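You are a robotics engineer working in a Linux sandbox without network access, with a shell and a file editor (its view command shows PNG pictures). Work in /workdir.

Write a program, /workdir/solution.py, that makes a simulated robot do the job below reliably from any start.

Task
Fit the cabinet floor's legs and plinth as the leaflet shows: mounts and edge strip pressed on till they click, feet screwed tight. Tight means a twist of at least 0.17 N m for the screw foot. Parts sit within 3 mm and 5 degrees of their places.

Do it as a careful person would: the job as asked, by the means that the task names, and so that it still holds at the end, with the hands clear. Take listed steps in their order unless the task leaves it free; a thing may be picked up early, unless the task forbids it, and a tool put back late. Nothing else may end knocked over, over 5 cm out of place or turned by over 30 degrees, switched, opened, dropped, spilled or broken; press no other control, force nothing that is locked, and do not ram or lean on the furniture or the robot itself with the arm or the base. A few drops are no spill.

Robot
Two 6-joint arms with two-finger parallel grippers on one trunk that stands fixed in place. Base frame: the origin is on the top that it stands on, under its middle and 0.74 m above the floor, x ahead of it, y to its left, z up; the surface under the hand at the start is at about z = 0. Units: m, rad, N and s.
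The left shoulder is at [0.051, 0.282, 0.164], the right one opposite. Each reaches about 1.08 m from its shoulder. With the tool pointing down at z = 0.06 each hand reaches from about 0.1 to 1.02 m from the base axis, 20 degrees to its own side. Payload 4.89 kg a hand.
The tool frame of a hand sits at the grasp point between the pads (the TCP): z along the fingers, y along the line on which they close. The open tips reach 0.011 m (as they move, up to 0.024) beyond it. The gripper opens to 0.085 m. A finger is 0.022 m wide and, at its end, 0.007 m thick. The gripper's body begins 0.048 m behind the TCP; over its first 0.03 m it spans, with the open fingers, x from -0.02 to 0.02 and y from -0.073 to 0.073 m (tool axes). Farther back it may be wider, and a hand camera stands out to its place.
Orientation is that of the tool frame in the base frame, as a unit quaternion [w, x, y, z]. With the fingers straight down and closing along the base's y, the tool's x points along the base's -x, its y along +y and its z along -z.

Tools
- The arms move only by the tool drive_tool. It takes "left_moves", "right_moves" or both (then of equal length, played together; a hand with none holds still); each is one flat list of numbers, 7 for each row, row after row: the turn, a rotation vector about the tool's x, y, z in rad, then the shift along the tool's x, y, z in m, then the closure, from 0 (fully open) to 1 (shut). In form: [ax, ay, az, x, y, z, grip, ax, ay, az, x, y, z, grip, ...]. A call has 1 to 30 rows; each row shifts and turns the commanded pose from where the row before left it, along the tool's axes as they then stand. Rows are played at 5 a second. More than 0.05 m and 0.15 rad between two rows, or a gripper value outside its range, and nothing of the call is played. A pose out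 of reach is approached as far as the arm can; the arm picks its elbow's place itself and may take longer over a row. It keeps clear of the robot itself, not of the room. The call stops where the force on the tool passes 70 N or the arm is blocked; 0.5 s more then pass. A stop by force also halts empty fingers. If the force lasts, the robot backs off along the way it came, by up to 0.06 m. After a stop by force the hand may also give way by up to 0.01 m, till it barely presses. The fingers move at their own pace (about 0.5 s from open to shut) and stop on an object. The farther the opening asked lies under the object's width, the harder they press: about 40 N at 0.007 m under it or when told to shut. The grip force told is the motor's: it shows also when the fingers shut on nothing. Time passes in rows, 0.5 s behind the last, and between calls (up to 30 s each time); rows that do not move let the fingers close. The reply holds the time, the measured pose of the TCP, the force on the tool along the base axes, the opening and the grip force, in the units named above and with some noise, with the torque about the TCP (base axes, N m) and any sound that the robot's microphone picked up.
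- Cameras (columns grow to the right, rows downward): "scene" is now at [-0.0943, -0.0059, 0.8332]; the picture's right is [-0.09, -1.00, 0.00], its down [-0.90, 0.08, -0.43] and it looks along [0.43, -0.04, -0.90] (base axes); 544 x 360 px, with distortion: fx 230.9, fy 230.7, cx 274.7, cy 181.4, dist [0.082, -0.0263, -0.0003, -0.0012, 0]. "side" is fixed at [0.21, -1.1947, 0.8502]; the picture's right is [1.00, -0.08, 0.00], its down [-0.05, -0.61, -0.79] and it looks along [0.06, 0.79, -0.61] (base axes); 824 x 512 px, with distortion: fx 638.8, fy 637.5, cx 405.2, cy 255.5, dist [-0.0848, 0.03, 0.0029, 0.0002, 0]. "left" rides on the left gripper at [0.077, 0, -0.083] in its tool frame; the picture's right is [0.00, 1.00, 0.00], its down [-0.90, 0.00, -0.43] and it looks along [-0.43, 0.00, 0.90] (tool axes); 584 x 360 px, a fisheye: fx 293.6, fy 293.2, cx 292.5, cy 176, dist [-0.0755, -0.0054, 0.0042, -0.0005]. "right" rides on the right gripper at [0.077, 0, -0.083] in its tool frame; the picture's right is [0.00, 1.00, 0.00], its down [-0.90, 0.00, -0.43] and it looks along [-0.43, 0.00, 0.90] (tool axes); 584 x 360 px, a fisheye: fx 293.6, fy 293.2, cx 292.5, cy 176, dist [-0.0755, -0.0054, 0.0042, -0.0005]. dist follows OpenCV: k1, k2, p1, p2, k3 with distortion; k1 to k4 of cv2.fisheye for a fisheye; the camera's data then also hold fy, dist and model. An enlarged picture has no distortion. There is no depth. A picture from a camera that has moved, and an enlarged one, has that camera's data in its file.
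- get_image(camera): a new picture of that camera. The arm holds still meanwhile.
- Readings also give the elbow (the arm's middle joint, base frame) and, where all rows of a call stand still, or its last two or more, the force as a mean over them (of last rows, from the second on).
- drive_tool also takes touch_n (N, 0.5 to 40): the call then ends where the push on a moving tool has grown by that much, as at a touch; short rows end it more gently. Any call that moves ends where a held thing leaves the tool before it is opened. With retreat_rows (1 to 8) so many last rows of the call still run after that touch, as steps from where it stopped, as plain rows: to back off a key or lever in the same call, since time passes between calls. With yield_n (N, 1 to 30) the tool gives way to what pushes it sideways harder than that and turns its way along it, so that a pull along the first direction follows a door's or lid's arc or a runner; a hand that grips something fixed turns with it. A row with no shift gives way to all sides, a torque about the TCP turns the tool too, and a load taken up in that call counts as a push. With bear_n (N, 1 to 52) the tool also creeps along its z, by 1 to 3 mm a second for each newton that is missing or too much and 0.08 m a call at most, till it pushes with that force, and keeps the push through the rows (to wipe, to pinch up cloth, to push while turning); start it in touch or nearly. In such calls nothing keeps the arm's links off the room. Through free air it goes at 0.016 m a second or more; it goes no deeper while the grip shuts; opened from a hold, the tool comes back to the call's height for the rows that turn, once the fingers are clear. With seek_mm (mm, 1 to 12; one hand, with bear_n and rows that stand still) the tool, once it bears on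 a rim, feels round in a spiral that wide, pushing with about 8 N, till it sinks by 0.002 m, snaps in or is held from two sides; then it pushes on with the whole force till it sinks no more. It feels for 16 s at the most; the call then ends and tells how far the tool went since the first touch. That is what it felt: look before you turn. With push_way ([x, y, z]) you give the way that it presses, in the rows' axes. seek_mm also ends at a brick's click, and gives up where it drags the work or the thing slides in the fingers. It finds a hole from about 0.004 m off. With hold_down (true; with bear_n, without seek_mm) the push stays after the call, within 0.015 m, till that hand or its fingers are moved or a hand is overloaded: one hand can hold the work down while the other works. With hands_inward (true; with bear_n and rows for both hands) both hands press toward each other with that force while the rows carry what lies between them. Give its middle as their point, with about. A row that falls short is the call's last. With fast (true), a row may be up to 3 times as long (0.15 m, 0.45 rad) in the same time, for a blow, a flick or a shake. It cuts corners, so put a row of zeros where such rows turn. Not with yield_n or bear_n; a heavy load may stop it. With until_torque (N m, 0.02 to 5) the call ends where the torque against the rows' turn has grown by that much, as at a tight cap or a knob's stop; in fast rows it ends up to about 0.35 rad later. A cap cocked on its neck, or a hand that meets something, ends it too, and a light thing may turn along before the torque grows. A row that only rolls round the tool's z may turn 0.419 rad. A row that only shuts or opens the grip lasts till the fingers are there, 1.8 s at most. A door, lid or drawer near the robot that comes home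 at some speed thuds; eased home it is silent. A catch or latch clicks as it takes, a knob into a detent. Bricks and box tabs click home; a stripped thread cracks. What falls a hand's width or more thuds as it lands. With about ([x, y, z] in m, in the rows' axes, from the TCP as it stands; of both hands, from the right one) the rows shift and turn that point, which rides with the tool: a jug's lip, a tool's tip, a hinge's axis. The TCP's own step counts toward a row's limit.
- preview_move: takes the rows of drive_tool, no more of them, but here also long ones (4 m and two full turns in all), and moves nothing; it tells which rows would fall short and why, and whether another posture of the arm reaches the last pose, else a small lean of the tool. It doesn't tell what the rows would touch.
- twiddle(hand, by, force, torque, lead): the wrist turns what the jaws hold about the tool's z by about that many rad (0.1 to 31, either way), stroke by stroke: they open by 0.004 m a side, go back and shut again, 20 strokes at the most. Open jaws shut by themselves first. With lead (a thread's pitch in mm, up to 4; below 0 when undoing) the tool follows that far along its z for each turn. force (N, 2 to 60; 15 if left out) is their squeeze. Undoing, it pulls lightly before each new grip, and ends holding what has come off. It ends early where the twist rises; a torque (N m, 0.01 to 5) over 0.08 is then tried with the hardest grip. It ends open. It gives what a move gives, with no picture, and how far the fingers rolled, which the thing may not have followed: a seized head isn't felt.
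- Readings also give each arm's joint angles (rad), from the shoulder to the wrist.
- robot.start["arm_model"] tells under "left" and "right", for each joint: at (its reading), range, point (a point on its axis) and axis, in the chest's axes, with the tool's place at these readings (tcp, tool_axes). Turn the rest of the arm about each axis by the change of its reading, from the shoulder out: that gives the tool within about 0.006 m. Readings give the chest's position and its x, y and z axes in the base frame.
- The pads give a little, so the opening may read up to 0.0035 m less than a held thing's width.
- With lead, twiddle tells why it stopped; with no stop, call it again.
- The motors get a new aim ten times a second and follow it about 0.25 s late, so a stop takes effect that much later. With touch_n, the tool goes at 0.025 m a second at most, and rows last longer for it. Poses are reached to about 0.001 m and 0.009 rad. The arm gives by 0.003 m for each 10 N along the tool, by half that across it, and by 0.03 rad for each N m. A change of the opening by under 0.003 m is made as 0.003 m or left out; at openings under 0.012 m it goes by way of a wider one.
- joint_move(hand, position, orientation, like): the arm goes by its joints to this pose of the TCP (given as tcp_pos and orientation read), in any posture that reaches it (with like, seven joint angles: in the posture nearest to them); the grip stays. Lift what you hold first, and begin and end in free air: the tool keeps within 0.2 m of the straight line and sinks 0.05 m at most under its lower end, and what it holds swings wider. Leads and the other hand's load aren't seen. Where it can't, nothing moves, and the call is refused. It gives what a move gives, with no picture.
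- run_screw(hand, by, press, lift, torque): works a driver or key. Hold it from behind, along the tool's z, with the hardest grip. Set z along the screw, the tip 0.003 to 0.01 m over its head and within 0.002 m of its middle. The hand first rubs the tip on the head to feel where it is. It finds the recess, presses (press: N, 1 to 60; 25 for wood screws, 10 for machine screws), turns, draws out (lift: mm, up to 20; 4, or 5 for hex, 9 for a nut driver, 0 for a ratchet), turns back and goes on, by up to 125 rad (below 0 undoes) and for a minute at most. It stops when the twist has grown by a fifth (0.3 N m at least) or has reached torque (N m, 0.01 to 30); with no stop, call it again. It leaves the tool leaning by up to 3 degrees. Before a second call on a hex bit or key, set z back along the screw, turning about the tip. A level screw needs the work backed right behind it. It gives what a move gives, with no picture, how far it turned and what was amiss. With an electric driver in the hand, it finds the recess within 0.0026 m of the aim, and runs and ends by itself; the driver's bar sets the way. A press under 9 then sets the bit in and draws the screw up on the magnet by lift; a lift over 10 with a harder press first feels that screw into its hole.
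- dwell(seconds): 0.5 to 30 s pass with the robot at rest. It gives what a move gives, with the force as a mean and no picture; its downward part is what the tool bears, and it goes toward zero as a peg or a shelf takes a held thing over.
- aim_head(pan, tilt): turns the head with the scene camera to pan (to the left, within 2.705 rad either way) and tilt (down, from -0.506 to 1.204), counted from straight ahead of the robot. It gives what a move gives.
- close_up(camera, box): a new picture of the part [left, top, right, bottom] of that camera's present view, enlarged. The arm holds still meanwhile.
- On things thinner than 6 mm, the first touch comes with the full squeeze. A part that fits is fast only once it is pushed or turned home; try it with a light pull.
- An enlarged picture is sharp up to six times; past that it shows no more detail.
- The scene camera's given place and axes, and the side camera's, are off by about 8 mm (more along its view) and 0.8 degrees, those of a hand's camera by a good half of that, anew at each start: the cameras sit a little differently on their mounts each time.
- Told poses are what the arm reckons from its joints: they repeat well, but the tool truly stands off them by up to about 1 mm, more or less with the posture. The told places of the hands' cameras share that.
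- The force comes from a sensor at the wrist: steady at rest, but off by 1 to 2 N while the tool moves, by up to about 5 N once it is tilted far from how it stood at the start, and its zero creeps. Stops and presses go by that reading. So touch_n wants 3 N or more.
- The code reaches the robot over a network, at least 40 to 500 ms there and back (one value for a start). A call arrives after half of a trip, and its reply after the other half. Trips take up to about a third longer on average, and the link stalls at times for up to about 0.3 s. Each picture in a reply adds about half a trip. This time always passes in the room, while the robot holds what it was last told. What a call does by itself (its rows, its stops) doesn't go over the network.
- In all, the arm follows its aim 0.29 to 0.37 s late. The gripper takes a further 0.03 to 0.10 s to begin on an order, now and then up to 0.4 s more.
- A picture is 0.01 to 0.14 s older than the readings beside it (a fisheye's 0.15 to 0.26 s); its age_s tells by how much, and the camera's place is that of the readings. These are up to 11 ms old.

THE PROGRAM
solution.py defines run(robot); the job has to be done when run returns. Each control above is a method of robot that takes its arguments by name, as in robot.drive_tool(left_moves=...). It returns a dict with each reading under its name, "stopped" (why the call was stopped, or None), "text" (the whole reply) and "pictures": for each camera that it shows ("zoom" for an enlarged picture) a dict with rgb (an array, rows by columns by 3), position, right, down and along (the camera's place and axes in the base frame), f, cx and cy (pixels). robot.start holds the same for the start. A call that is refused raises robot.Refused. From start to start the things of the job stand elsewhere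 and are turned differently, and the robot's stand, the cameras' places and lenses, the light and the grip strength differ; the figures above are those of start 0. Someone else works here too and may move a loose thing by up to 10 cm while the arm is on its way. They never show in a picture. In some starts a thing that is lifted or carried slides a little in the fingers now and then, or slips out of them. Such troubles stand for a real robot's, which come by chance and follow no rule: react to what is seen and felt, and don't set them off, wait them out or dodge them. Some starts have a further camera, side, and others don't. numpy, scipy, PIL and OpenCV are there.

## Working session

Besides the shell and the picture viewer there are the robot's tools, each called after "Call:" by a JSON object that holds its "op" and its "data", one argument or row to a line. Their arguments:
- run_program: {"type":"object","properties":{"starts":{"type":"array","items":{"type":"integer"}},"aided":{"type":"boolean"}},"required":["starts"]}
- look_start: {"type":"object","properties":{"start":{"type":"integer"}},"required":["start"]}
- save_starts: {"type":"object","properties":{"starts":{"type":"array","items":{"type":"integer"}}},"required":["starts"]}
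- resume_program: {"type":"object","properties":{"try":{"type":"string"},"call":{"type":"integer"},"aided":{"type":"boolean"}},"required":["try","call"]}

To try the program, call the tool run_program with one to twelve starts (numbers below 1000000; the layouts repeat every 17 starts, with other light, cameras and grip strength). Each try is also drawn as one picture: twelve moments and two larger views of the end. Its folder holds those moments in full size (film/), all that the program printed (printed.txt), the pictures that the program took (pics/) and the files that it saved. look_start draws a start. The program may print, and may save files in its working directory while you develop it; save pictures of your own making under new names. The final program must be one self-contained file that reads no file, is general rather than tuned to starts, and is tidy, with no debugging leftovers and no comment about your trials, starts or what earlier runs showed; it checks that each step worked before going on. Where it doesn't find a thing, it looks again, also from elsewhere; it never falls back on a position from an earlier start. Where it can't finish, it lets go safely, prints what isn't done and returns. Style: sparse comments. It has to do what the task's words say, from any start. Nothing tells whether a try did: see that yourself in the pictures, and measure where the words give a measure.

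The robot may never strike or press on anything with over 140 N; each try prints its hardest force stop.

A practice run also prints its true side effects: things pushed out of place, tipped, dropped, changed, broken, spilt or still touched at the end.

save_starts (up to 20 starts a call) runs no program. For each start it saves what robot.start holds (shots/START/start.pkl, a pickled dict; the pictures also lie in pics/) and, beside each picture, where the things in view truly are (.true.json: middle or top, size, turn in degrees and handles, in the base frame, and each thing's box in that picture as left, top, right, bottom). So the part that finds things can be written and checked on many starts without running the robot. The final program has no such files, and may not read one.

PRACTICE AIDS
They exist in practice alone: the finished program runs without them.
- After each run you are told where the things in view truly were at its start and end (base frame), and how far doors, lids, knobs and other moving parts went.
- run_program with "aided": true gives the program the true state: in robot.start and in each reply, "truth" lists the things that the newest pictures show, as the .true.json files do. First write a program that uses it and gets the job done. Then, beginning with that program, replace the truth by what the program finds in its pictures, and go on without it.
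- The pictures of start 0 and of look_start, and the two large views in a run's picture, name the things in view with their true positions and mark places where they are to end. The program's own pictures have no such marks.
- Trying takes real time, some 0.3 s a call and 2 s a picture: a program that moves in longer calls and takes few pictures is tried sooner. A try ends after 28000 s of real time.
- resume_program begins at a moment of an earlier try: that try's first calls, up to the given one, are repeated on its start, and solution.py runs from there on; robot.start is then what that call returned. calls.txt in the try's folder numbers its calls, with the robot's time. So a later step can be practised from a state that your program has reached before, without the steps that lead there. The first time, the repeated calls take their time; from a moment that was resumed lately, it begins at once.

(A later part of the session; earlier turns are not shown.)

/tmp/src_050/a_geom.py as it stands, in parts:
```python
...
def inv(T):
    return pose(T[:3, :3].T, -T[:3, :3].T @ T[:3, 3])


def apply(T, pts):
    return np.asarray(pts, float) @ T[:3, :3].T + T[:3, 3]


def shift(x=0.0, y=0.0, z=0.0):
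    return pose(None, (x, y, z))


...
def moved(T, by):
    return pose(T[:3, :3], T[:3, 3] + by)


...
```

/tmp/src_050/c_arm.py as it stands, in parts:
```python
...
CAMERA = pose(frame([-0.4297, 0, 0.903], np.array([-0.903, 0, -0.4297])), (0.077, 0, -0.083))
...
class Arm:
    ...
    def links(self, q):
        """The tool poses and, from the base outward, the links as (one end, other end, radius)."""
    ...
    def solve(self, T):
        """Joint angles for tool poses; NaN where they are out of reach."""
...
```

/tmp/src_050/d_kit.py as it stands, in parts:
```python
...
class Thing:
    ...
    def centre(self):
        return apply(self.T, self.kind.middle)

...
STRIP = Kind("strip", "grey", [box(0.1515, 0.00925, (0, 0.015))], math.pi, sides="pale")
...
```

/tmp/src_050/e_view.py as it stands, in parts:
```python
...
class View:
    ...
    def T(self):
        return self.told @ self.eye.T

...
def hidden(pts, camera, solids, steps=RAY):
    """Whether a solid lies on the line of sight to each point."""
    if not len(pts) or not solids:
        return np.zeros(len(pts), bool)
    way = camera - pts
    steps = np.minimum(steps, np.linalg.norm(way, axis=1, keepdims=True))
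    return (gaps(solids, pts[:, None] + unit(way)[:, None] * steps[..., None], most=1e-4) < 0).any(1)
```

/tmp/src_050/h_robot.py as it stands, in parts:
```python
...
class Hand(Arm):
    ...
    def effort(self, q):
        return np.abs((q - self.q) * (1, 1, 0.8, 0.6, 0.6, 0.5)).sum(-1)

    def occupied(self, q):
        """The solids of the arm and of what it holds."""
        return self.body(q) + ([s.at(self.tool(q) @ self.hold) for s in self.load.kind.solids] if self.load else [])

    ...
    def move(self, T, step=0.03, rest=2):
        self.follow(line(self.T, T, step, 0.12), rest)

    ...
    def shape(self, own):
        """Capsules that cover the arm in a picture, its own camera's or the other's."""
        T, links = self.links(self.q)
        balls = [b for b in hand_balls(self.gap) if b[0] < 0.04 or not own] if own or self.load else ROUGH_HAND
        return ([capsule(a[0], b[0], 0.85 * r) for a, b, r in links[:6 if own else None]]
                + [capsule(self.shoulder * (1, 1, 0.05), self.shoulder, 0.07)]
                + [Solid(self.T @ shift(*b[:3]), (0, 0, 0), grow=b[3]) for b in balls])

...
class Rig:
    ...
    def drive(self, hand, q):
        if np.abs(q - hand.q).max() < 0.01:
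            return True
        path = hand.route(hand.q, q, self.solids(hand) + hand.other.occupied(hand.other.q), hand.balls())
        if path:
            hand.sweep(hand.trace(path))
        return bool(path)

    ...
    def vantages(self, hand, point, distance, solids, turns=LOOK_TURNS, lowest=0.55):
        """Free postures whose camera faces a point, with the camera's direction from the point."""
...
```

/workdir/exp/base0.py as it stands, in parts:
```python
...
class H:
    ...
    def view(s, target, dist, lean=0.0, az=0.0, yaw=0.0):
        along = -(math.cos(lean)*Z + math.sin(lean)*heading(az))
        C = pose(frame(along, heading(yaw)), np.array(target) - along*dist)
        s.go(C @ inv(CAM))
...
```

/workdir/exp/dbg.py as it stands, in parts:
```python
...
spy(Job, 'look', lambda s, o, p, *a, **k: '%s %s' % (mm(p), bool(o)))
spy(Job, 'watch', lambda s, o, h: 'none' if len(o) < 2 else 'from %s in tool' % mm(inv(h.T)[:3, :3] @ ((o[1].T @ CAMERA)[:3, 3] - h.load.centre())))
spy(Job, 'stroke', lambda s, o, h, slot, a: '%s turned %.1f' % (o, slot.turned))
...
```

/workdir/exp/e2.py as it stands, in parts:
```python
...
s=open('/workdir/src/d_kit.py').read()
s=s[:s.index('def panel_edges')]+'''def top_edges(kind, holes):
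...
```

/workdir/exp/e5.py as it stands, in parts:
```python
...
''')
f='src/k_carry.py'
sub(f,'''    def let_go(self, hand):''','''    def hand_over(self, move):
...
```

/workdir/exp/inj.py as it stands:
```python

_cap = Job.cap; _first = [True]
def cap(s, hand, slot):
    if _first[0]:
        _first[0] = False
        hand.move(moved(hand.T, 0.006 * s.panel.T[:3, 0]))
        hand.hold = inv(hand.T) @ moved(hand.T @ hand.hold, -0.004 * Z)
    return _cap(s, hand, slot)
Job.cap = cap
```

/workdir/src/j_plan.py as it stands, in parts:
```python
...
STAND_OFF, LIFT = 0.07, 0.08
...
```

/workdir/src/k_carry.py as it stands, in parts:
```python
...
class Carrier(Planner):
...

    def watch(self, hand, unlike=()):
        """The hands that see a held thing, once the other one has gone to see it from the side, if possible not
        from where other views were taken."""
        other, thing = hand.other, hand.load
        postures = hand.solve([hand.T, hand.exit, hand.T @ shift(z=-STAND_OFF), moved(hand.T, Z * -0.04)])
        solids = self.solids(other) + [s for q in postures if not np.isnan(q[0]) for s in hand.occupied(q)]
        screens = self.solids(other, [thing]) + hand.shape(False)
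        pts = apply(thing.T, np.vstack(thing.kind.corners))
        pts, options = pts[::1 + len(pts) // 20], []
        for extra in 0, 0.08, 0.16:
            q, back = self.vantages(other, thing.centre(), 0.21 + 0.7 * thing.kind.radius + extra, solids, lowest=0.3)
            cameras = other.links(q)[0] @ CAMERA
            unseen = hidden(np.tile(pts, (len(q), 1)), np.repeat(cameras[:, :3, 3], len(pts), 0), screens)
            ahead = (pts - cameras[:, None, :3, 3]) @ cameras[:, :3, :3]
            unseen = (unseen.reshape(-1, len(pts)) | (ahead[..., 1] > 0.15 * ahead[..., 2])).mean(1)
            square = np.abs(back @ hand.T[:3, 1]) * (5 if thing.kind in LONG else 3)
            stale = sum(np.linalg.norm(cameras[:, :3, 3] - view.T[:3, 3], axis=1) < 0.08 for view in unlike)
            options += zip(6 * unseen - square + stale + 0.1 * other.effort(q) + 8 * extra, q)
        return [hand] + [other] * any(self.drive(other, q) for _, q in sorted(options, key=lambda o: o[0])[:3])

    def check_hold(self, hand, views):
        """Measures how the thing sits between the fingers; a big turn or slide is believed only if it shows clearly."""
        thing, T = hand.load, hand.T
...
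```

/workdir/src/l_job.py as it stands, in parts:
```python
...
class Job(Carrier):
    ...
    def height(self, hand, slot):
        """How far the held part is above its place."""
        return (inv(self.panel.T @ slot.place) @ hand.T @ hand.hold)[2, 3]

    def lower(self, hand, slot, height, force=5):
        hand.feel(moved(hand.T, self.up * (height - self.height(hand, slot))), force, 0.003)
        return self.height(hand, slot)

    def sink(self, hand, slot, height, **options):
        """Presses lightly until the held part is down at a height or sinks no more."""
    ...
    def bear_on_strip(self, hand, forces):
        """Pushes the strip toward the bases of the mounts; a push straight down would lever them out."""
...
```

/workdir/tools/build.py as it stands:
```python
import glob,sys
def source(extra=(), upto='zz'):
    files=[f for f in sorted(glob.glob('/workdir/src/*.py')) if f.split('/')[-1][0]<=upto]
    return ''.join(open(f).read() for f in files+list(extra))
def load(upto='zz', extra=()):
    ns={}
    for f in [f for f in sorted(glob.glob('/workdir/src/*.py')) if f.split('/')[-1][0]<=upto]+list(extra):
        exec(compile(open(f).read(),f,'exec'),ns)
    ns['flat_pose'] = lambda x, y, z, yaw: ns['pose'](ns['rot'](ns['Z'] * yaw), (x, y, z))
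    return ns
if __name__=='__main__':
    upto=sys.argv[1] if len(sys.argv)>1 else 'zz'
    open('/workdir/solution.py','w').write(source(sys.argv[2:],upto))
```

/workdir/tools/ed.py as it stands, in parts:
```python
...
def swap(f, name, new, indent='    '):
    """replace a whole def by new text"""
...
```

```bash
cd /workdir && sed -i "s/spy(Job, 'watch', lambda s, o, h:/spy(Job, 'watch', lambda s, o, h, *a:/" exp/dbg.py && python tools/build.py zz exp/dbg.py exp/inj.py
```

```text
(no output)
```

Call:
{"op": "resume_program", "data": {
  "try": "051_start95",
  "call": 470,
  "aided": true
}}

```text
start 95: the program ran to its end; ended at 1280 s after 87 calls; force stops 0; side effects: none; picture: runs/053_start95/film.png
truly, at the start (base frame, m): cabinet floor panel middle [0.349, -0.161, 0.012], turned 100.0 degrees; plinth clip middle [0.489, 0.134, 0.015], turned 62.0 degrees; plinth clip middle [0.414, -0.456, 0.015], turned 173.0 degrees; plinth board middle [0.34, 0.06, 0.047], turned 0.0 degrees; leg mount middle [0.182, -0.133, 0.02], turned 99.0 degrees; screw foot middle [0.104, 0.086, 0.028], turned -134.0 degrees; leg mount middle [0.527, -0.458, 0.02], turned 119.0 degrees; screw foot middle [0.424, -0.598, 0.028], turned -77.0 degrees; leg mount middle [0.272, 0.295, 0.02], turned 61.0 degrees; screw foot middle [0.625, 0.13, 0.028], turned 17.0 degrees; leg mount middle [0.184, -0.248, 0.02], turned 25.0 degrees; screw foot middle [0.152, -0.567, 0.028], turned -78.0 degrees; plinth edge strip middle [0.357, -0.374, 0.008], turned -6.0 degrees; leaflet middle [0.655, -0.186, 0.133], turned -91.0 degrees; taped screw carton middle [0.71, -0.7, 0.03], turned -98.0 degrees
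truly, at the end (base frame, m): cabinet floor panel middle [0.348, -0.161, 0.012], turned 100.0 degrees; plinth clip middle [0.396, -0.046, 0.041], turned 100.0 degrees; plinth clip middle [0.433, -0.252, 0.041], turned 100.0 degrees; plinth board middle [0.439, -0.144, 0.069], turned -80.0 degrees; leg mount middle [0.381, -0.048, 0.041], turned 100.0 degrees; screw foot middle [0.418, -0.255, 0.083], turned -121.0 degrees; leg mount middle [0.418, -0.255, 0.041], turned 100.0 degrees; screw foot middle [0.381, -0.048, 0.083], turned 14.0 degrees; leg mount middle [0.316, -0.274, 0.041], turned -81.0 degrees; screw foot middle [0.278, -0.067, 0.083], turned 33.0 degrees; leg mount middle [0.278, -0.067, 0.041], turned 100.0 degrees; screw foot middle [0.316, -0.274, 0.083], turned 72.0 degrees; plinth edge strip middle [0.439, -0.144, 0.103], turned -80.0 degrees
All parts are fitted.
```

```bash
cd /workdir && cut -c1-200 runs/053_start95/log.txt | grep -v follow_panel | head -80
```

```text
    0 #470 fill ======== mount True loose 0 
    0 #470 fill ======== mount True loose 0 
    0 #470 fill ======== mount True loose 0 
    0 #470 fill ======== mount True loose 0 
    0 #470 fill ======== clip True loose 0 
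    0 #470 fill ======== clip True loose 0 
    0 #470 fill ======== foot True loose 0 
    0 #470 fill ======== foot True loose 0 
    0 #470 fill ======== foot True loose 0 
    0 #470 fill ======== foot True loose 0 
 1113 #472 inspect err (-0.2,-0.2,-0.9) yaw 0.3 tilt 0.3/0 
 1119 #474      r {'touch_n': 6} 13 p (357.0,-374.1,26.7) F [0.2, 0.5, -0.6] T [-0.06, 0.02, 0.0] gap 0.0256 q5 -0.216  
 1123 #476 take True gap 18.8 
 1126 #478 check_hold 0.89 err (0.0,-0.1,-0.9) yaw -0.0 tilt 1.0/0 hold (0.0,0.2,27.6) 
 1132 #480      r {'touch_n': 4} 13 p (500.6,-500.4,26.6) F [0.5, 0.7, 0.0] T [-0.15, 0.01, 0.01] gap 0.0184 q5 0.565  stopped in row 13 (right hand): the force on the tool changed by as much as was a
 1136 #483 inspect err (-0.2,-0.7,-0.5) yaw -0.0 tilt 0.0/0 
 1140 #485 look (440.0,-144.5,67.5) True 
 1144 #487 look (440.0,-144.5,67.5) True 
 1144 #487 track_plinth 0.92 err (0.3,-1.2,0.7) yaw 0.3 tilt 5.9/6 off (-0.2,1.0,-0.1) lean 5.6 
 1144 #487 fill ======== board True loose 0 
 1144 #487 next_move right strip (500.8,-500.7,7.5) cost 1.7 w18 lean 0,6 FINAL to (443.0,-144.6,94.5) 
 1149 #489 inspect err (-0.2,-0.8,-0.5) yaw 0.0 tilt 0.0/0 
 1155 #491      r {'touch_n': 6} 13 p (501.3,-501.6,27.4) F [-0.1, 0.3, -0.5] T [-0.03, -0.01, 0.0] gap 0.0328 q5 0.557  
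 1159 #493 take True gap 18.4 
 1166 #496      r {'touch_n': 6} 8 p (446.3,-143.9,158.2) F [-0.4, 0.1, -0.7] T [-0.02, -0.06, -0.01] gap 0.0184 q5 1.712  
 1170 #497 watch from (224.3,-206.2,-85.5) in tool 
 1170 #499 check_hold 0.91 err (0.9,-3.5,0.2) yaw -0.4 tilt 5.9/6 hold (2.3,0.2,27.6) 
 1174 #502 check_hold 0.91 err (0.0,0.4,-0.3) yaw 0.1 tilt 5.9/6 hold (-1.5,0.3,27.7) 
 1177 #505 check_hold 0.95 err (1.6,-6.5,-0.9) yaw 0.1 tilt 5.4/5 hold (5.5,0.3,28.1) 
 1180 #508 check_hold 0.88 err (1.0,-2.6,-0.2) yaw -0.4 tilt 5.9/6 hold (1.9,0.4,28.0) 
 1187 #511      r {'touch_n': 5} 3 p (442.8,-135.6,135.9) F [0.2, -0.1, -0.7] T [0.01, 0.02, -0.01] gap 0.0184 q5 1.737  
 1187 #511 lower (8.7) 
 1189 #512      r {'bear_n': 10, 'yield_n': 2} 5 p (443.7,-135.5,132.8) F [0.7, 1.0, 9.5] T [-0.05, -0.07, -0.02] gap 0.0184 q5 1.733  
 1191 #513      r {'bear_n': 10, 'yield_n': 2} 5 p (443.8,-135.6,132.7) F [0.3, 0.7, 9.7] T [-0.06, -0.15, 0.01] gap 0.0184 q5 1.733  
 1191 #513 cap False h (5.6) 
 1199 #518 look (439.7,-144.7,68.4) True 
 1207 #521 look (439.7,-144.7,68.4) True 
 1207 #521 track_plinth 0.88 err (-0.0,-0.3,-0.4) yaw -0.0 tilt 7.1/7 off (0.3,1.4,-1.5) lean 7.3 
 1217 #525      r {'touch_n': 6} 8 p (446.9,-140.4,161.8) F [0.5, 0.4, -0.9] T [-0.08, 0.07, -0.01] gap 0.0184 q5 1.724  
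 1220 #526 watch from (116.8,-282.2,-252.5) in tool 
 1220 #528 check_hold 0.89 err (0.6,0.2,-0.8) yaw 0.5 tilt 7.4/7 hold (-1.2,0.6,28.3) 
 1224 #531 check_hold 0.93 err (0.9,0.2,-0.7) yaw -0.6 tilt 7.4/7 hold (-1.3,0.4,27.7) 
 1230 #533      r {'touch_n': 5} 4 p (446.6,-144.6,130.2) F [0.9, -0.5, -0.1] T [0.03, 0.06, 0.02] gap 0.0184 q5 1.719  
 1230 #533 lower (9.1) 
 1232 #534      r {'bear_n': 10, 'yield_n': 2} 5 p (447.9,-144.2,121.6) F [-0.1, 0.0, 13.5] T [-0.08, 0.26, 0.07] gap 0.0184 q5 1.717  
 1234 #535      r {'bear_n': 32, 'yield_n': 2} 8 p (444.4,-144.9,115.5) F [6.8, 2.2, 25.3] T [-0.07, 0.0, 0.03] gap 0.0184 q5 1.719 HEARD snap 
 1237 #536      r {'bear_n': 2, 'yield_n': 2} 8 p (444.1,-144.9,115.5) F [2.2, -0.7, 1.9] T [-0.06, 0.04, 0.02] gap 0.0184 q5 1.719  
 1237 #536 cap True h (-0.0) 
 1261 #548 straighten F [1.1 6.2 3.8] h (-0.0,-1.3,66.4) 
 1269 #553 look (445.1,-143.4,99.9) True 
 1272 #555 look (445.1,-143.4,99.9) True 
 1272 #555 track_plinth 0.78 err (-0.7,-0.6,-1.2) yaw 0.3 tilt 0.8/1 off (0.2,-0.7,0.7) lean 0.4 
 1272 #555 true_up True fl(348,-161,12 t0) cl(396,-46,41 t1) cl(433,-252,41 t0) bo(439,-144,69 t1) mo(381,-48,41 t0) mo(418,-255,41 t0) mo(316,-274,41 t0) mo(278,-67,41 t0) ed(439,-144,103 t1) 
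 1272 #555 fill ======== strip True loose 0 [8.4s]
 1280 #557 finish loose 0 
 1280 #557 cpu 12.007864473
```

```bash
cd /workdir && python - <<'E'
import sys; sys.path.insert(0,'tools')
from ed import *
swap('src/k_carry.py','watch','''
    def watch(self, hand, unlike=()):
        """The hands that see a held thing, once the other one has gone to see it from the side: if possible not
        from where other views were taken, nor from beyond a strip's end, whose face would be taken for its edge."""
        other, thing = hand.other, hand.load
        postures = hand.solve([hand.T, hand.exit, hand.T @ shift(z=-STAND_OFF), moved(hand.T, Z * -0.04)])
        solids = self.solids(other) + [s for q in postures if not np.isnan(q[0]) for s in hand.occupied(q)]
        screens = self.solids(other, [thing]) + hand.shape(False)
        pts = apply(thing.T, np.vstack(thing.kind.corners))
        pts, options = pts[::1 + len(pts) // 20], []
        for extra in 0, 0.08, 0.16:
            q, back = self.vantages(other, thing.centre(), 0.21 + 0.7 * thing.kind.radius + extra, solids, lowest=0.3)
            cameras = other.links(q)[0] @ CAMERA
            places = cameras[:, :3, 3]
            unseen = hidden(np.tile(pts, (len(q), 1)), np.repeat(places, len(pts), 0), screens)
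            ahead = (pts - places[:, None]) @ cameras[:, :3, :3]
            cost = 6 * (unseen.reshape(-1, len(pts)) | (ahead[..., 1] > 0.15 * ahead[..., 2])).mean(1)
            cost += sum(np.linalg.norm(places - view.T[:3, 3], axis=1) < 0.08 for view in unlike)
            cost += 2 * (thing.kind is STRIP) * (np.abs(apply(inv(thing.T), places)[:, 0]) > 0.15)
            options += zip(cost - 3 * np.abs(back @ hand.T[:3, 1]) + 0.1 * other.effort(q) + 8 * extra, q)
        return [hand] + [other] * any(self.drive(other, q) for _, q in sorted(options, key=lambda o: o[0])[:3])
''')
E
cat > exp/inj.py <<'E'

_cap = Job.cap; _first = [True]
def cap(s, hand, slot):
    if not _first[0]: return _cap(s, hand, slot)
    _first[0] = False
    hand.move(moved(hand.T, 0.006 * s.panel.T[:3, 0]))
    s.lower(hand, slot, slot.entry - 0.004); s.sink(hand, slot, 0.0025, yield_n=2)
    s.bear_on_strip(hand, [32])
    hand.hold = inv(hand.T) @ moved(hand.T @ hand.hold, -s.up * s.height(hand, slot))
    return True
Job.cap = cap
Job.free_strip = lambda s: None
E
python tools/build.py zz exp/dbg.py exp/inj.py
```

```text
(no output)
```

Call:
{"op": "resume_program", "data": {
  "try": "051_start95",
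  "call": 470,
  "aided": true
}}

```text
start 95: the program ran to its end; ended at 1399 s after 133 calls; force stops 0; side effects: none; picture: runs/054_start95/film.png
truly, at the start (base frame, m): cabinet floor panel middle [0.349, -0.161, 0.012], turned 100.0 degrees; plinth clip middle [0.489, 0.134, 0.015], turned 62.0 degrees; plinth clip middle [0.414, -0.456, 0.015], turned 173.0 degrees; plinth board middle [0.34, 0.06, 0.047], turned 0.0 degrees; leg mount middle [0.182, -0.133, 0.02], turned 99.0 degrees; screw foot middle [0.104, 0.086, 0.028], turned -134.0 degrees; leg mount middle [0.527, -0.458, 0.02], turned 119.0 degrees; screw foot middle [0.424, -0.598, 0.028], turned -77.0 degrees; leg mount middle [0.272, 0.295, 0.02], turned 61.0 degrees; screw foot middle [0.625, 0.13, 0.028], turned 17.0 degrees; leg mount middle [0.184, -0.248, 0.02], turned 25.0 degrees; screw foot middle [0.152, -0.567, 0.028], turned -78.0 degrees; plinth edge strip middle [0.357, -0.374, 0.008], turned -6.0 degrees; leaflet middle [0.655, -0.186, 0.133], turned -91.0 degrees; taped screw carton middle [0.71, -0.7, 0.03], turned -98.0 degrees
truly, at the end (base frame, m): cabinet floor panel middle [0.348, -0.161, 0.012], turned 100.0 degrees; plinth clip middle [0.395, -0.046, 0.042], turned 100.0 degrees; plinth clip middle [0.432, -0.252, 0.042], turned 100.0 degrees; plinth board middle [0.44, -0.144, 0.067], turned -80.0 degrees; leg mount middle [0.38, -0.048, 0.041], turned 100.0 degrees; screw foot middle [0.418, -0.255, 0.083], turned -121.0 degrees; leg mount middle [0.418, -0.255, 0.041], turned 100.0 degrees; screw foot middle [0.38, -0.048, 0.083], turned 14.0 degrees; leg mount middle [0.316, -0.274, 0.041], turned -81.0 degrees; screw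 foot middle [0.278, -0.067, 0.083], turned 33.0 degrees; leg mount middle [0.278, -0.067, 0.041], turned 100.0 degrees; screw foot middle [0.316, -0.274, 0.083], turned 72.0 degrees; plinth edge strip middle [0.5, -0.5, 0.008], turned 120.0 degrees
Not done: a strip is not fitted
```

```bash
cd /workdir && cut -c1-190 runs/054_start95/log.txt | grep -vE "follow_panel| look " | tail -n +11 | head -70
```

```text
    0 #470 fill ======== board True loose 0 
    0 #470 next_move right strip (357.0,-374.5,7.2) cost 17.7 w18 lean 0,0 detour to (500.0,-500.0,0.0) 
 1113 #472 inspect err (0.1,-0.1,-0.8) yaw 0.4 tilt 0.3/0 
 1119 #474      r {'touch_n': 6} 13 p (356.9,-375.6,27.2) F [0.1, 0.3, -0.7] T [-0.02, 0.01, -0.01] gap 0.0256 q5 -0.22  
 1123 #476 take True gap 18.4 
 1126 #478 check_hold 0.91 err (-0.2,-0.1,-0.7) yaw 0.2 tilt 0.9/0 hold (-0.2,0.4,28.2) 
 1132 #480      r {'touch_n': 4} 13 p (499.8,-500.3,27.3) F [0.0, -0.3, 0.8] T [-0.12, -0.09, 0.0] gap 0.0184 q5 0.562  stopped in row 13 (right hand): the force on the tool changed by as mu
 1136 #483 inspect err (0.1,-0.2,-0.5) yaw 0.2 tilt 0.0/0 
 1136 #483 next_move right strip (500.1,-500.2,7.5) cost 17.0 w18 lean 0,0 detour to (340.0,-660.0,0.0) 
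 1139 #485 inspect err (-0.0,-0.1,-0.5) yaw 0.1 tilt 0.0/0 
 1147 #488      r {'touch_n': 6} 13 p (500.3,-500.4,27.1) F [-0.5, 0.8, -0.8] T [-0.11, -0.06, 0.0] gap 0.0328 q5 0.559  
 1150 #490 take True gap 18.4 
 1155 #492 check_hold 0.93 err (-0.6,-0.6,0.8) yaw -0.6 tilt 0.4/1 hold (-0.5,0.1,28.8) 
 1161 #494      r {'touch_n': 4} 13 p (339.4,-660.4,29.6) F [0.2, 0.6, -0.4] T [-0.11, 0.03, -0.01] gap 0.0184 q5 2.054  stopped in row 13 (right hand): the force on the tool changed by as m
 1165 #497 inspect err (-0.1,-0.6,-0.5) yaw -0.0 tilt 0.0/0 
 1165 #497 next_move right strip (339.9,-660.6,7.5) cost 16.9 w18 lean 0,0 detour to (340.0,-660.0,0.0) 
 1165 #498 inspect err (-0.1,-0.6,-0.5) yaw -0.0 tilt 0.0/0 
 1172 #500      r {'touch_n': 6} 13 p (340.5,-661.2,29.1) F [0.0, 0.3, -0.1] T [-0.03, 0.01, 0.0] gap 0.0328 q5 2.065  
 1176 #502 take True gap 18.4 
 1178 #504 check_hold 0.89 err (0.5,0.5,-0.4) yaw 0.4 tilt 1.0/0 hold (0.1,-0.1,28.9) 
 1184 #506      r {'touch_n': 4} 13 p (340.1,-659.7,28.5) F [0.0, 0.6, 0.1] T [-0.14, 0.0, 0.02] gap 0.0184 q5 1.539  stopped in row 13 (right hand): the force on the tool changed by as much
 1188 #509 inspect err (-0.8,-0.1,-0.4) yaw -0.3 tilt 0.1/0 
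 1188 #509 next_move right strip (339.2,-660.1,7.6) cost 17.0 w18 lean 0,0 detour to (480.0,-640.0,0.0) 
 1190 #511 inspect err (-1.1,-0.2,-0.4) yaw -0.3 tilt 0.3/0 
 1197 #513      r {'touch_n': 6} 13 p (339.0,-660.3,28.9) F [-0.5, 0.1, -0.4] T [0.0, -0.06, -0.01] gap 0.0328 q5 1.532  
 1200 #515 take True gap 18.4 
 1202 #517 check_hold 0.91 err (-1.1,-0.5,-0.4) yaw 0.0 tilt 0.3/0 hold (-0.0,-0.0,29.3) 
 1208 #519      r {'touch_n': 4} 13 p (480.0,-640.0,29.0) F [0.0, 0.3, -0.4] T [-0.03, -0.11, 0.0] gap 0.0184 q5 2.363  stopped in row 13 (right hand): the force on the tool changed by as mu
 1212 #522 inspect err (-1.1,-0.2,-0.5) yaw 0.0 tilt 0.0/0 
 1212 #522 next_move right strip (479.9,-640.2,7.5) cost 17.1 w18 lean 0,0 detour to (480.0,-640.0,0.0) 
 1215 #524 inspect err (-1.2,-0.2,-0.5) yaw 0.0 tilt 0.0/0 
 1221 #526      r {'touch_n': 6} 13 p (480.3,-640.0,27.9) F [0.0, 0.3, -0.8] T [-0.03, -0.01, 0.0] gap 0.0328 q5 2.379  
 1225 #528 take True gap 18.8 
 1227 #530 check_hold 0.88 err (-0.4,0.3,-0.2) yaw -0.2 tilt 0.2/0 hold (0.5,0.2,28.1) 
 1233 #532      r {'touch_n': 4} 13 p (480.9,-640.1,27.8) F [-0.2, 0.6, 0.9] T [-0.07, 0.25, -0.02] gap 0.0184 q5 2.377  stopped in row 13 (right hand): the force on the tool changed by as m
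 1237 #535 inspect err (-0.4,-0.3,-0.5) yaw 0.2 tilt 0.0/0 
 1237 #535 next_move right strip (480.6,-640.3,7.5) cost 17.1 w18 lean 0,0 detour to (540.0,160.0,0.0) 
 1237 #536 inspect err (-0.4,-0.3,-0.5) yaw 0.2 tilt 0.0/0 
 1244 #538      r {'touch_n': 6} 13 p (481.3,-640.6,27.3) F [-0.2, 0.4, -0.4] T [-0.06, -0.03, -0.01] gap 0.0328 q5 2.372  
 1248 #540 take True gap 18.4 
 1260 #544 check_hold 0.92 err (0.2,-0.6,0.2) yaw -0.1 tilt 0.5/1 hold (0.8,0.1,29.1) 
 1266 #546      r {'touch_n': 4} 12 p (539.3,159.8,29.1) F [0.1, 0.3, 0.2] T [-0.02, -0.03, -0.02] gap 0.0184 q5 1.222  stopped in row 12 (right hand): the force on the tool changed by as mu
 1270 #549 inspect err (1.0,-0.3,-0.6) yaw 0.3 tilt 0.1/0 
 1270 #549 next_move right strip (540.0,159.7,7.4) cost 17.1 w18 lean 0,0 detour to (480.0,-640.0,0.0) 
 1270 #550 inspect err (0.9,-0.2,-0.7) yaw 0.3 tilt 0.2/0 
 1278 #552      r {'touch_n': 6} 13 p (539.7,160.3,27.1) F [0.0, 0.6, -0.5] T [-0.08, 0.0, 0.0] gap 0.0328 q5 1.222  
 1282 #554 take True gap 18.4 
 1290 #557 check_hold 0.93 err (0.4,-0.5,-0.3) yaw -0.3 tilt 0.3/0 hold (0.3,-0.1,27.5) 
 1296 #559      r {'touch_n': 4} 12 p (480.0,-640.2,27.1) F [0.2, 0.2, 0.2] T [-0.03, 0.17, 0.0] gap 0.0184 q5 2.367  stopped in row 12 (right hand): the force on the tool changed by as much
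 1300 #562 inspect err (-0.8,-0.4,-0.5) yaw 0.1 tilt 0.1/0 
 1300 #562 next_move right strip (479.2,-640.4,7.5) cost 17.1 w18 lean 0,0 detour to (540.0,160.0,0.0) 
 1300 #563 inspect err (-0.8,-0.4,-0.5) yaw 0.1 tilt 0.1/0 
 1308 #565      r {'touch_n': 6} 13 p (479.3,-640.8,27.3) F [0.4, 0.9, -0.2] T [-0.14, 0.05, -0.01] gap 0.0328 q5 2.37  
 1312 #567 take True gap 18.4 
 1320 #570 check_hold 0.93 err (0.0,-0.3,-0.7) yaw -0.3 tilt 0.3/0 hold (0.1,0.0,28.9) 
 1326 #572      r {'touch_n': 4} 13 p (539.6,159.9,28.6) F [0.0, 0.8, 0.1] T [-0.08, 0.0, -0.06] gap 0.0184 q5 1.229  stopped in row 13 (right hand): the force on the tool changed by as much
 1330 #575 inspect err (0.7,-0.1,-0.5) yaw -0.3 tilt 0.1/0 
 1330 #575 next_move right strip (539.7,159.9,7.5) cost 17.1 w18 lean 0,0 detour to (500.0,-500.0,0.0) 
 1338 #577 inspect err (0.5,0.1,-0.2) yaw -0.2 tilt 0.1/0 
 1344 #579      r {'touch_n': 6} 13 p (539.7,160.4,27.8) F [-0.8, 0.5, 0.2] T [-0.07, -0.12, -0.01] gap 0.0328 q5 -1.916  
 1348 #581 take True gap 18.8 
 1359 #584 check_hold 0.92 err (0.1,-0.4,0.4) yaw -0.2 tilt 0.5/1 hold (0.2,-0.3,27.9) 
 1365 #586      r {'touch_n': 4} 12 p (500.2,-500.3,27.9) F [-0.8, 0.1, 0.4] T [-0.17, -0.09, -0.03] gap 0.0184 q5 1.084  stopped in row 12 (right hand): the force on the tool changed by as 
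 1369 #589 inspect err (0.3,-0.3,-0.5) yaw 0.2 tilt 0.0/0 
 1369 #589 next_move right strip (500.3,-500.3,7.5) cost 17.0 w18 lean 0,0 detour to (500.0,-500.0,0.0) 
 1372 #591 inspect err (0.3,-0.6,-0.5) yaw 0.2 tilt 0.1/0 
 1378 #593      r {'touch_n': 6} 13 p (500.2,-501.0,27.2) F [0.5, 0.7, -0.3] T [-0.09, 0.08, -0.02] gap 0.0328 q5 1.075  
 1382 #595 take True gap 18.4 
 1385 #597 check_hold 0.91 err (0.8,-0.3,-0.9) yaw 0.0 tilt 0.3/0 hold (0.3,-0.2,28.2) 
 1390 #599      r {'touch_n': 4} 13 p (500.6,-500.8,27.5) F [-0.5, 0.3, 1.2] T [0.19, 0.06, 0.01] gap 0.0184 q5 0.564  stopped in row 13 (right hand): the force on the tool changed by as muc
```

```bash
cd /workdir && sed -i 's/^Job.free_strip = .*/Job.free_strip = lambda s: s.track_plinth(s.hands)/' exp/inj.py && python tools/build.py zz exp/dbg.py exp/inj.py
```

```text
(no output)
```

Call:
{"op": "resume_program", "data": {
  "try": "051_start95",
  "call": 470,
  "aided": true
}}

```text
start 95: the program ran to its end; ended at 1300 s after 90 calls; force stops 0; side effects: none; picture: runs/055_start95/film.png
truly, at the start (base frame, m): cabinet floor panel middle [0.349, -0.161, 0.012], turned 100.0 degrees; plinth clip middle [0.489, 0.134, 0.015], turned 62.0 degrees; plinth clip middle [0.414, -0.456, 0.015], turned 173.0 degrees; plinth board middle [0.34, 0.06, 0.047], turned 0.0 degrees; leg mount middle [0.182, -0.133, 0.02], turned 99.0 degrees; screw foot middle [0.104, 0.086, 0.028], turned -134.0 degrees; leg mount middle [0.527, -0.458, 0.02], turned 119.0 degrees; screw foot middle [0.424, -0.598, 0.028], turned -77.0 degrees; leg mount middle [0.272, 0.295, 0.02], turned 61.0 degrees; screw foot middle [0.625, 0.13, 0.028], turned 17.0 degrees; leg mount middle [0.184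, -0.248, 0.02], turned 25.0 degrees; screw foot middle [0.152, -0.567, 0.028], turned -78.0 degrees; plinth edge strip middle [0.357, -0.374, 0.008], turned -6.0 degrees; leaflet middle [0.655, -0.186, 0.133], turned -91.0 degrees; taped screw carton middle [0.71, -0.7, 0.03], turned -98.0 degrees
truly, at the end (base frame, m): cabinet floor panel middle [0.348, -0.161, 0.012], turned 100.0 degrees; plinth clip middle [0.395, -0.046, 0.041], turned 100.0 degrees; plinth clip middle [0.433, -0.253, 0.041], turned 100.0 degrees; plinth board middle [0.438, -0.143, 0.069], turned -80.0 degrees; leg mount middle [0.38, -0.048, 0.041], turned 100.0 degrees; screw foot middle [0.418, -0.255, 0.083], turned -121.0 degrees; leg mount middle [0.418, -0.255, 0.041], turned 100.0 degrees; screw foot middle [0.38, -0.048, 0.083], turned 14.0 degrees; leg mount middle [0.316, -0.274, 0.041], turned -81.0 degrees; screw foot middle [0.278, -0.067, 0.083], turned 33.0 degrees; leg mount middle [0.278, -0.067, 0.041], turned 100.0 degrees; screw foot middle [0.316, -0.274, 0.083], turned 72.0 degrees; plinth edge strip middle [0.438, -0.143, 0.103], turned -80.0 degrees
All parts are fitted.
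```

```bash
cd /workdir && cut -c1-170 runs/055_start95/log.txt | grep -vE "follow_panel| look |==== (mount|clip|foot)" | head -60
```

```text
 1116 #474 track_plinth 0.90 err (-0.4,-0.5,0.3) yaw 0.3 tilt 5.6/6 off (0.4,0.8,-0.5) lean 5.6 
 1122 #477 track_plinth 0.89 err (-0.1,-0.5,0.4) yaw 0.4 tilt 6.2/6 off (0.3,0.9,-0.5) lean 6.2 
 1122 #477 fill ======== board True loose 0 
 1122 #477 next_move right strip (357.0,-374.5,7.2) cost 2.3 w18 lean 0,6 FINAL to (442.8,-144.1,94.2) 
 1127 #479 inspect err (0.3,-0.1,-0.8) yaw 0.3 tilt 0.1/0 
 1133 #481      r {'touch_n': 6} 13 p (357.3,-374.2,27.7) F [-0.2, -0.4, -0.7] T [0.07, -0.04, 0.0] gap 0.0256 q5 -0.209  
 1137 #483 take True gap 18.4 
 1144 #486      r {'touch_n': 6} 8 p (446.7,-143.0,159.1) F [0.2, -0.5, -0.8] T [0.07, 0.02, -0.02] gap 0.0184 q5 1.717  
 1149 #487 watch from (119.7,-278.2,-256.0) in tool 
 1149 #489 check_hold 0.93 err (0.7,-1.1,-0.2) yaw 0.3 tilt 6.2/6 hold (-0.2,0.2,27.9) 
 1153 #492 check_hold 0.93 err (-0.0,-0.3,-0.7) yaw 0.2 tilt 6.4/6 hold (-0.3,0.3,28.0) 
 1160 #495      r {'touch_n': 5} 4 p (445.1,-136.9,131.4) F [0.7, 0.8, 1.3] T [-0.22, -0.04, -0.07] gap 0.0184 q5 1.733  
 1160 #495 lower (9.3) 
 1162 #496      r {'bear_n': 10, 'yield_n': 2} 5 p (445.7,-136.5,126.9) F [1.4, 1.2, 7.5] T [-0.2, 0.04, -0.02] gap 0.0184 q5 1.733  
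 1164 #497      r {'bear_n': 10, 'yield_n': 2} 5 p (445.9,-136.6,126.8) F [1.6, 1.0, 8.2] T [-0.18, 0.15, -0.03] gap 0.0184 q5 1.733  
 1166 #498      r {'bear_n': 32, 'yield_n': 2} 8 p (443.6,-137.3,123.3) F [6.5, 1.9, 27.3] T [0.06, -0.06, -0.05] gap 0.0184 q5 1.731  
 1169 #499      r {'bear_n': 2, 'yield_n': 2} 8 p (442.2,-137.7,123.8) F [1.8, 0.7, 1.4] T [0.06, 0.01, -0.09] gap 0.0184 q5 1.733  
 1179 #506 track_plinth 0.83 err (-1.1,7.0,0.1) yaw 0.4 tilt 6.4/7 off (6.4,-0.1,0.3) lean 6.0 
 1192 #510      l {'touch_n': 4} 12 p (447.1,-135.5,137.7) F [-0.2, 0.5, 1.2] T [-0.16, -0.05, 0.03] gap 0.0 q5 0.908  stopped in row 11 (left hand): the force on the too
 1194 #511      l {'bear_n': 12, 'yield_n': 2} 8 p (445.4,-136.4,137.4) F [1.2, 2.3, 10.6] T [-0.12, -0.09, 0.0] gap 0.0 q5 0.911  
 1197 #512      l {'bear_n': 32, 'yield_n': 2} 8 p (443.6,-137.4,137.2) F [6.0, 4.8, 30.5] T [-0.02, -0.22, -0.04] gap 0.0 q5 0.916  
 1200 #513      l {'bear_n': 42, 'yield_n': 2} 8 p (441.0,-137.8,137.2) F [10.1, 4.7, 40.7] T [-0.09, -0.32, -0.05] gap 0.0 q5 0.929  
 1202 #514      l {'bear_n': 2, 'yield_n': 2} 8 p (439.6,-136.6,138.4) F [1.1, -0.1, 2.3] T [-0.13, -0.09, 0.02] gap 0.0 q5 0.93  
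 1211 #519 track_plinth 0.56 err (1.5,-0.4,-0.2) yaw 0.4 tilt 9.2/9 off (-1.3,0.7,-0.2) lean 9.1 
 1220 #522      l {'touch_n': 6} 13 p (450.8,-143.4,117.1) F [-0.5, 0.4, 0.1] T [-0.08, -0.12, 0.03] gap 0.0328 q5 -0.674  
 1231 #528 track_plinth 0.98 err (0.1,-0.2,-0.1) yaw 0.3 tilt 7.8/8 off (-1.4,1.1,-0.7) lean 7.9 
 1238 #531      l {'touch_n': 6} 8 p (449.0,-143.9,154.2) F [-0.5, 0.6, -0.6] T [-0.12, -0.08, 0.05] gap 0.0184 q5 -0.665  
 1245 #532 watch from (34.9,-309.2,-58.3) in tool 
 1245 #534 check_hold 0.67 err (-0.1,-0.7,-2.8) yaw -0.4 tilt 8.4/9 hold (-6.8,0.0,21.8) 
 1248 #537 check_hold 0.71 err (0.4,-1.6,-3.6) yaw -0.4 tilt 8.2/9 hold (-5.8,0.1,21.8) 
 1254 #539      l {'touch_n': 5} 4 p (448.5,-149.4,124.7) F [-0.6, 0.8, -0.3] T [-0.15, -0.11, 0.04] gap 0.0184 q5 -0.658  
 1254 #539 lower (8.9) 
 1256 #540      l {'bear_n': 10, 'yield_n': 2} 5 p (449.0,-149.7,112.4) F [-1.2, 0.6, 11.4] T [0.26, 0.08, 0.02] gap 0.0184 q5 -0.656  
 1258 #541      l {'bear_n': 32, 'yield_n': 2} 8 p (446.1,-150.6,110.8) F [6.1, 2.3, 30.5] T [0.05, -0.11, -0.01] gap 0.0184 q5 -0.648 HEARD snap 
 1261 #542      l {'bear_n': 2, 'yield_n': 2} 8 p (446.0,-150.1,111.3) F [1.5, 0.1, 2.8] T [0.07, -0.14, 0.01] gap 0.0184 q5 -0.649  
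 1261 #542 cap True h (-0.0) 
 1280 #551 straighten F [0.3 4.5 2.6] h (-0.3,-0.8,67.3) 
 1284 #554 press_strip loose 0 [6.6s]
 1291 #558 track_plinth 0.93 err (-0.0,-0.1,-1.1) yaw 0.2 tilt 0.9/1 off (1.8,-1.1,0.3) lean 0.9 
 1291 #558 true_up True fl(348,-161,12 t0) cl(395,-46,41 t1) cl(433,-253,41 t1) bo(438,-143,69 t1) mo(380,-48,41 t0) mo(418,-255,41 t0) mo(316,-274,41 t0) mo(278,-67,41 t
 1291 #558 fill ======== strip True loose 0 [11.0s]
 1300 #560 finish loose 0 
 1300 #560 cpu 14.625110002
```

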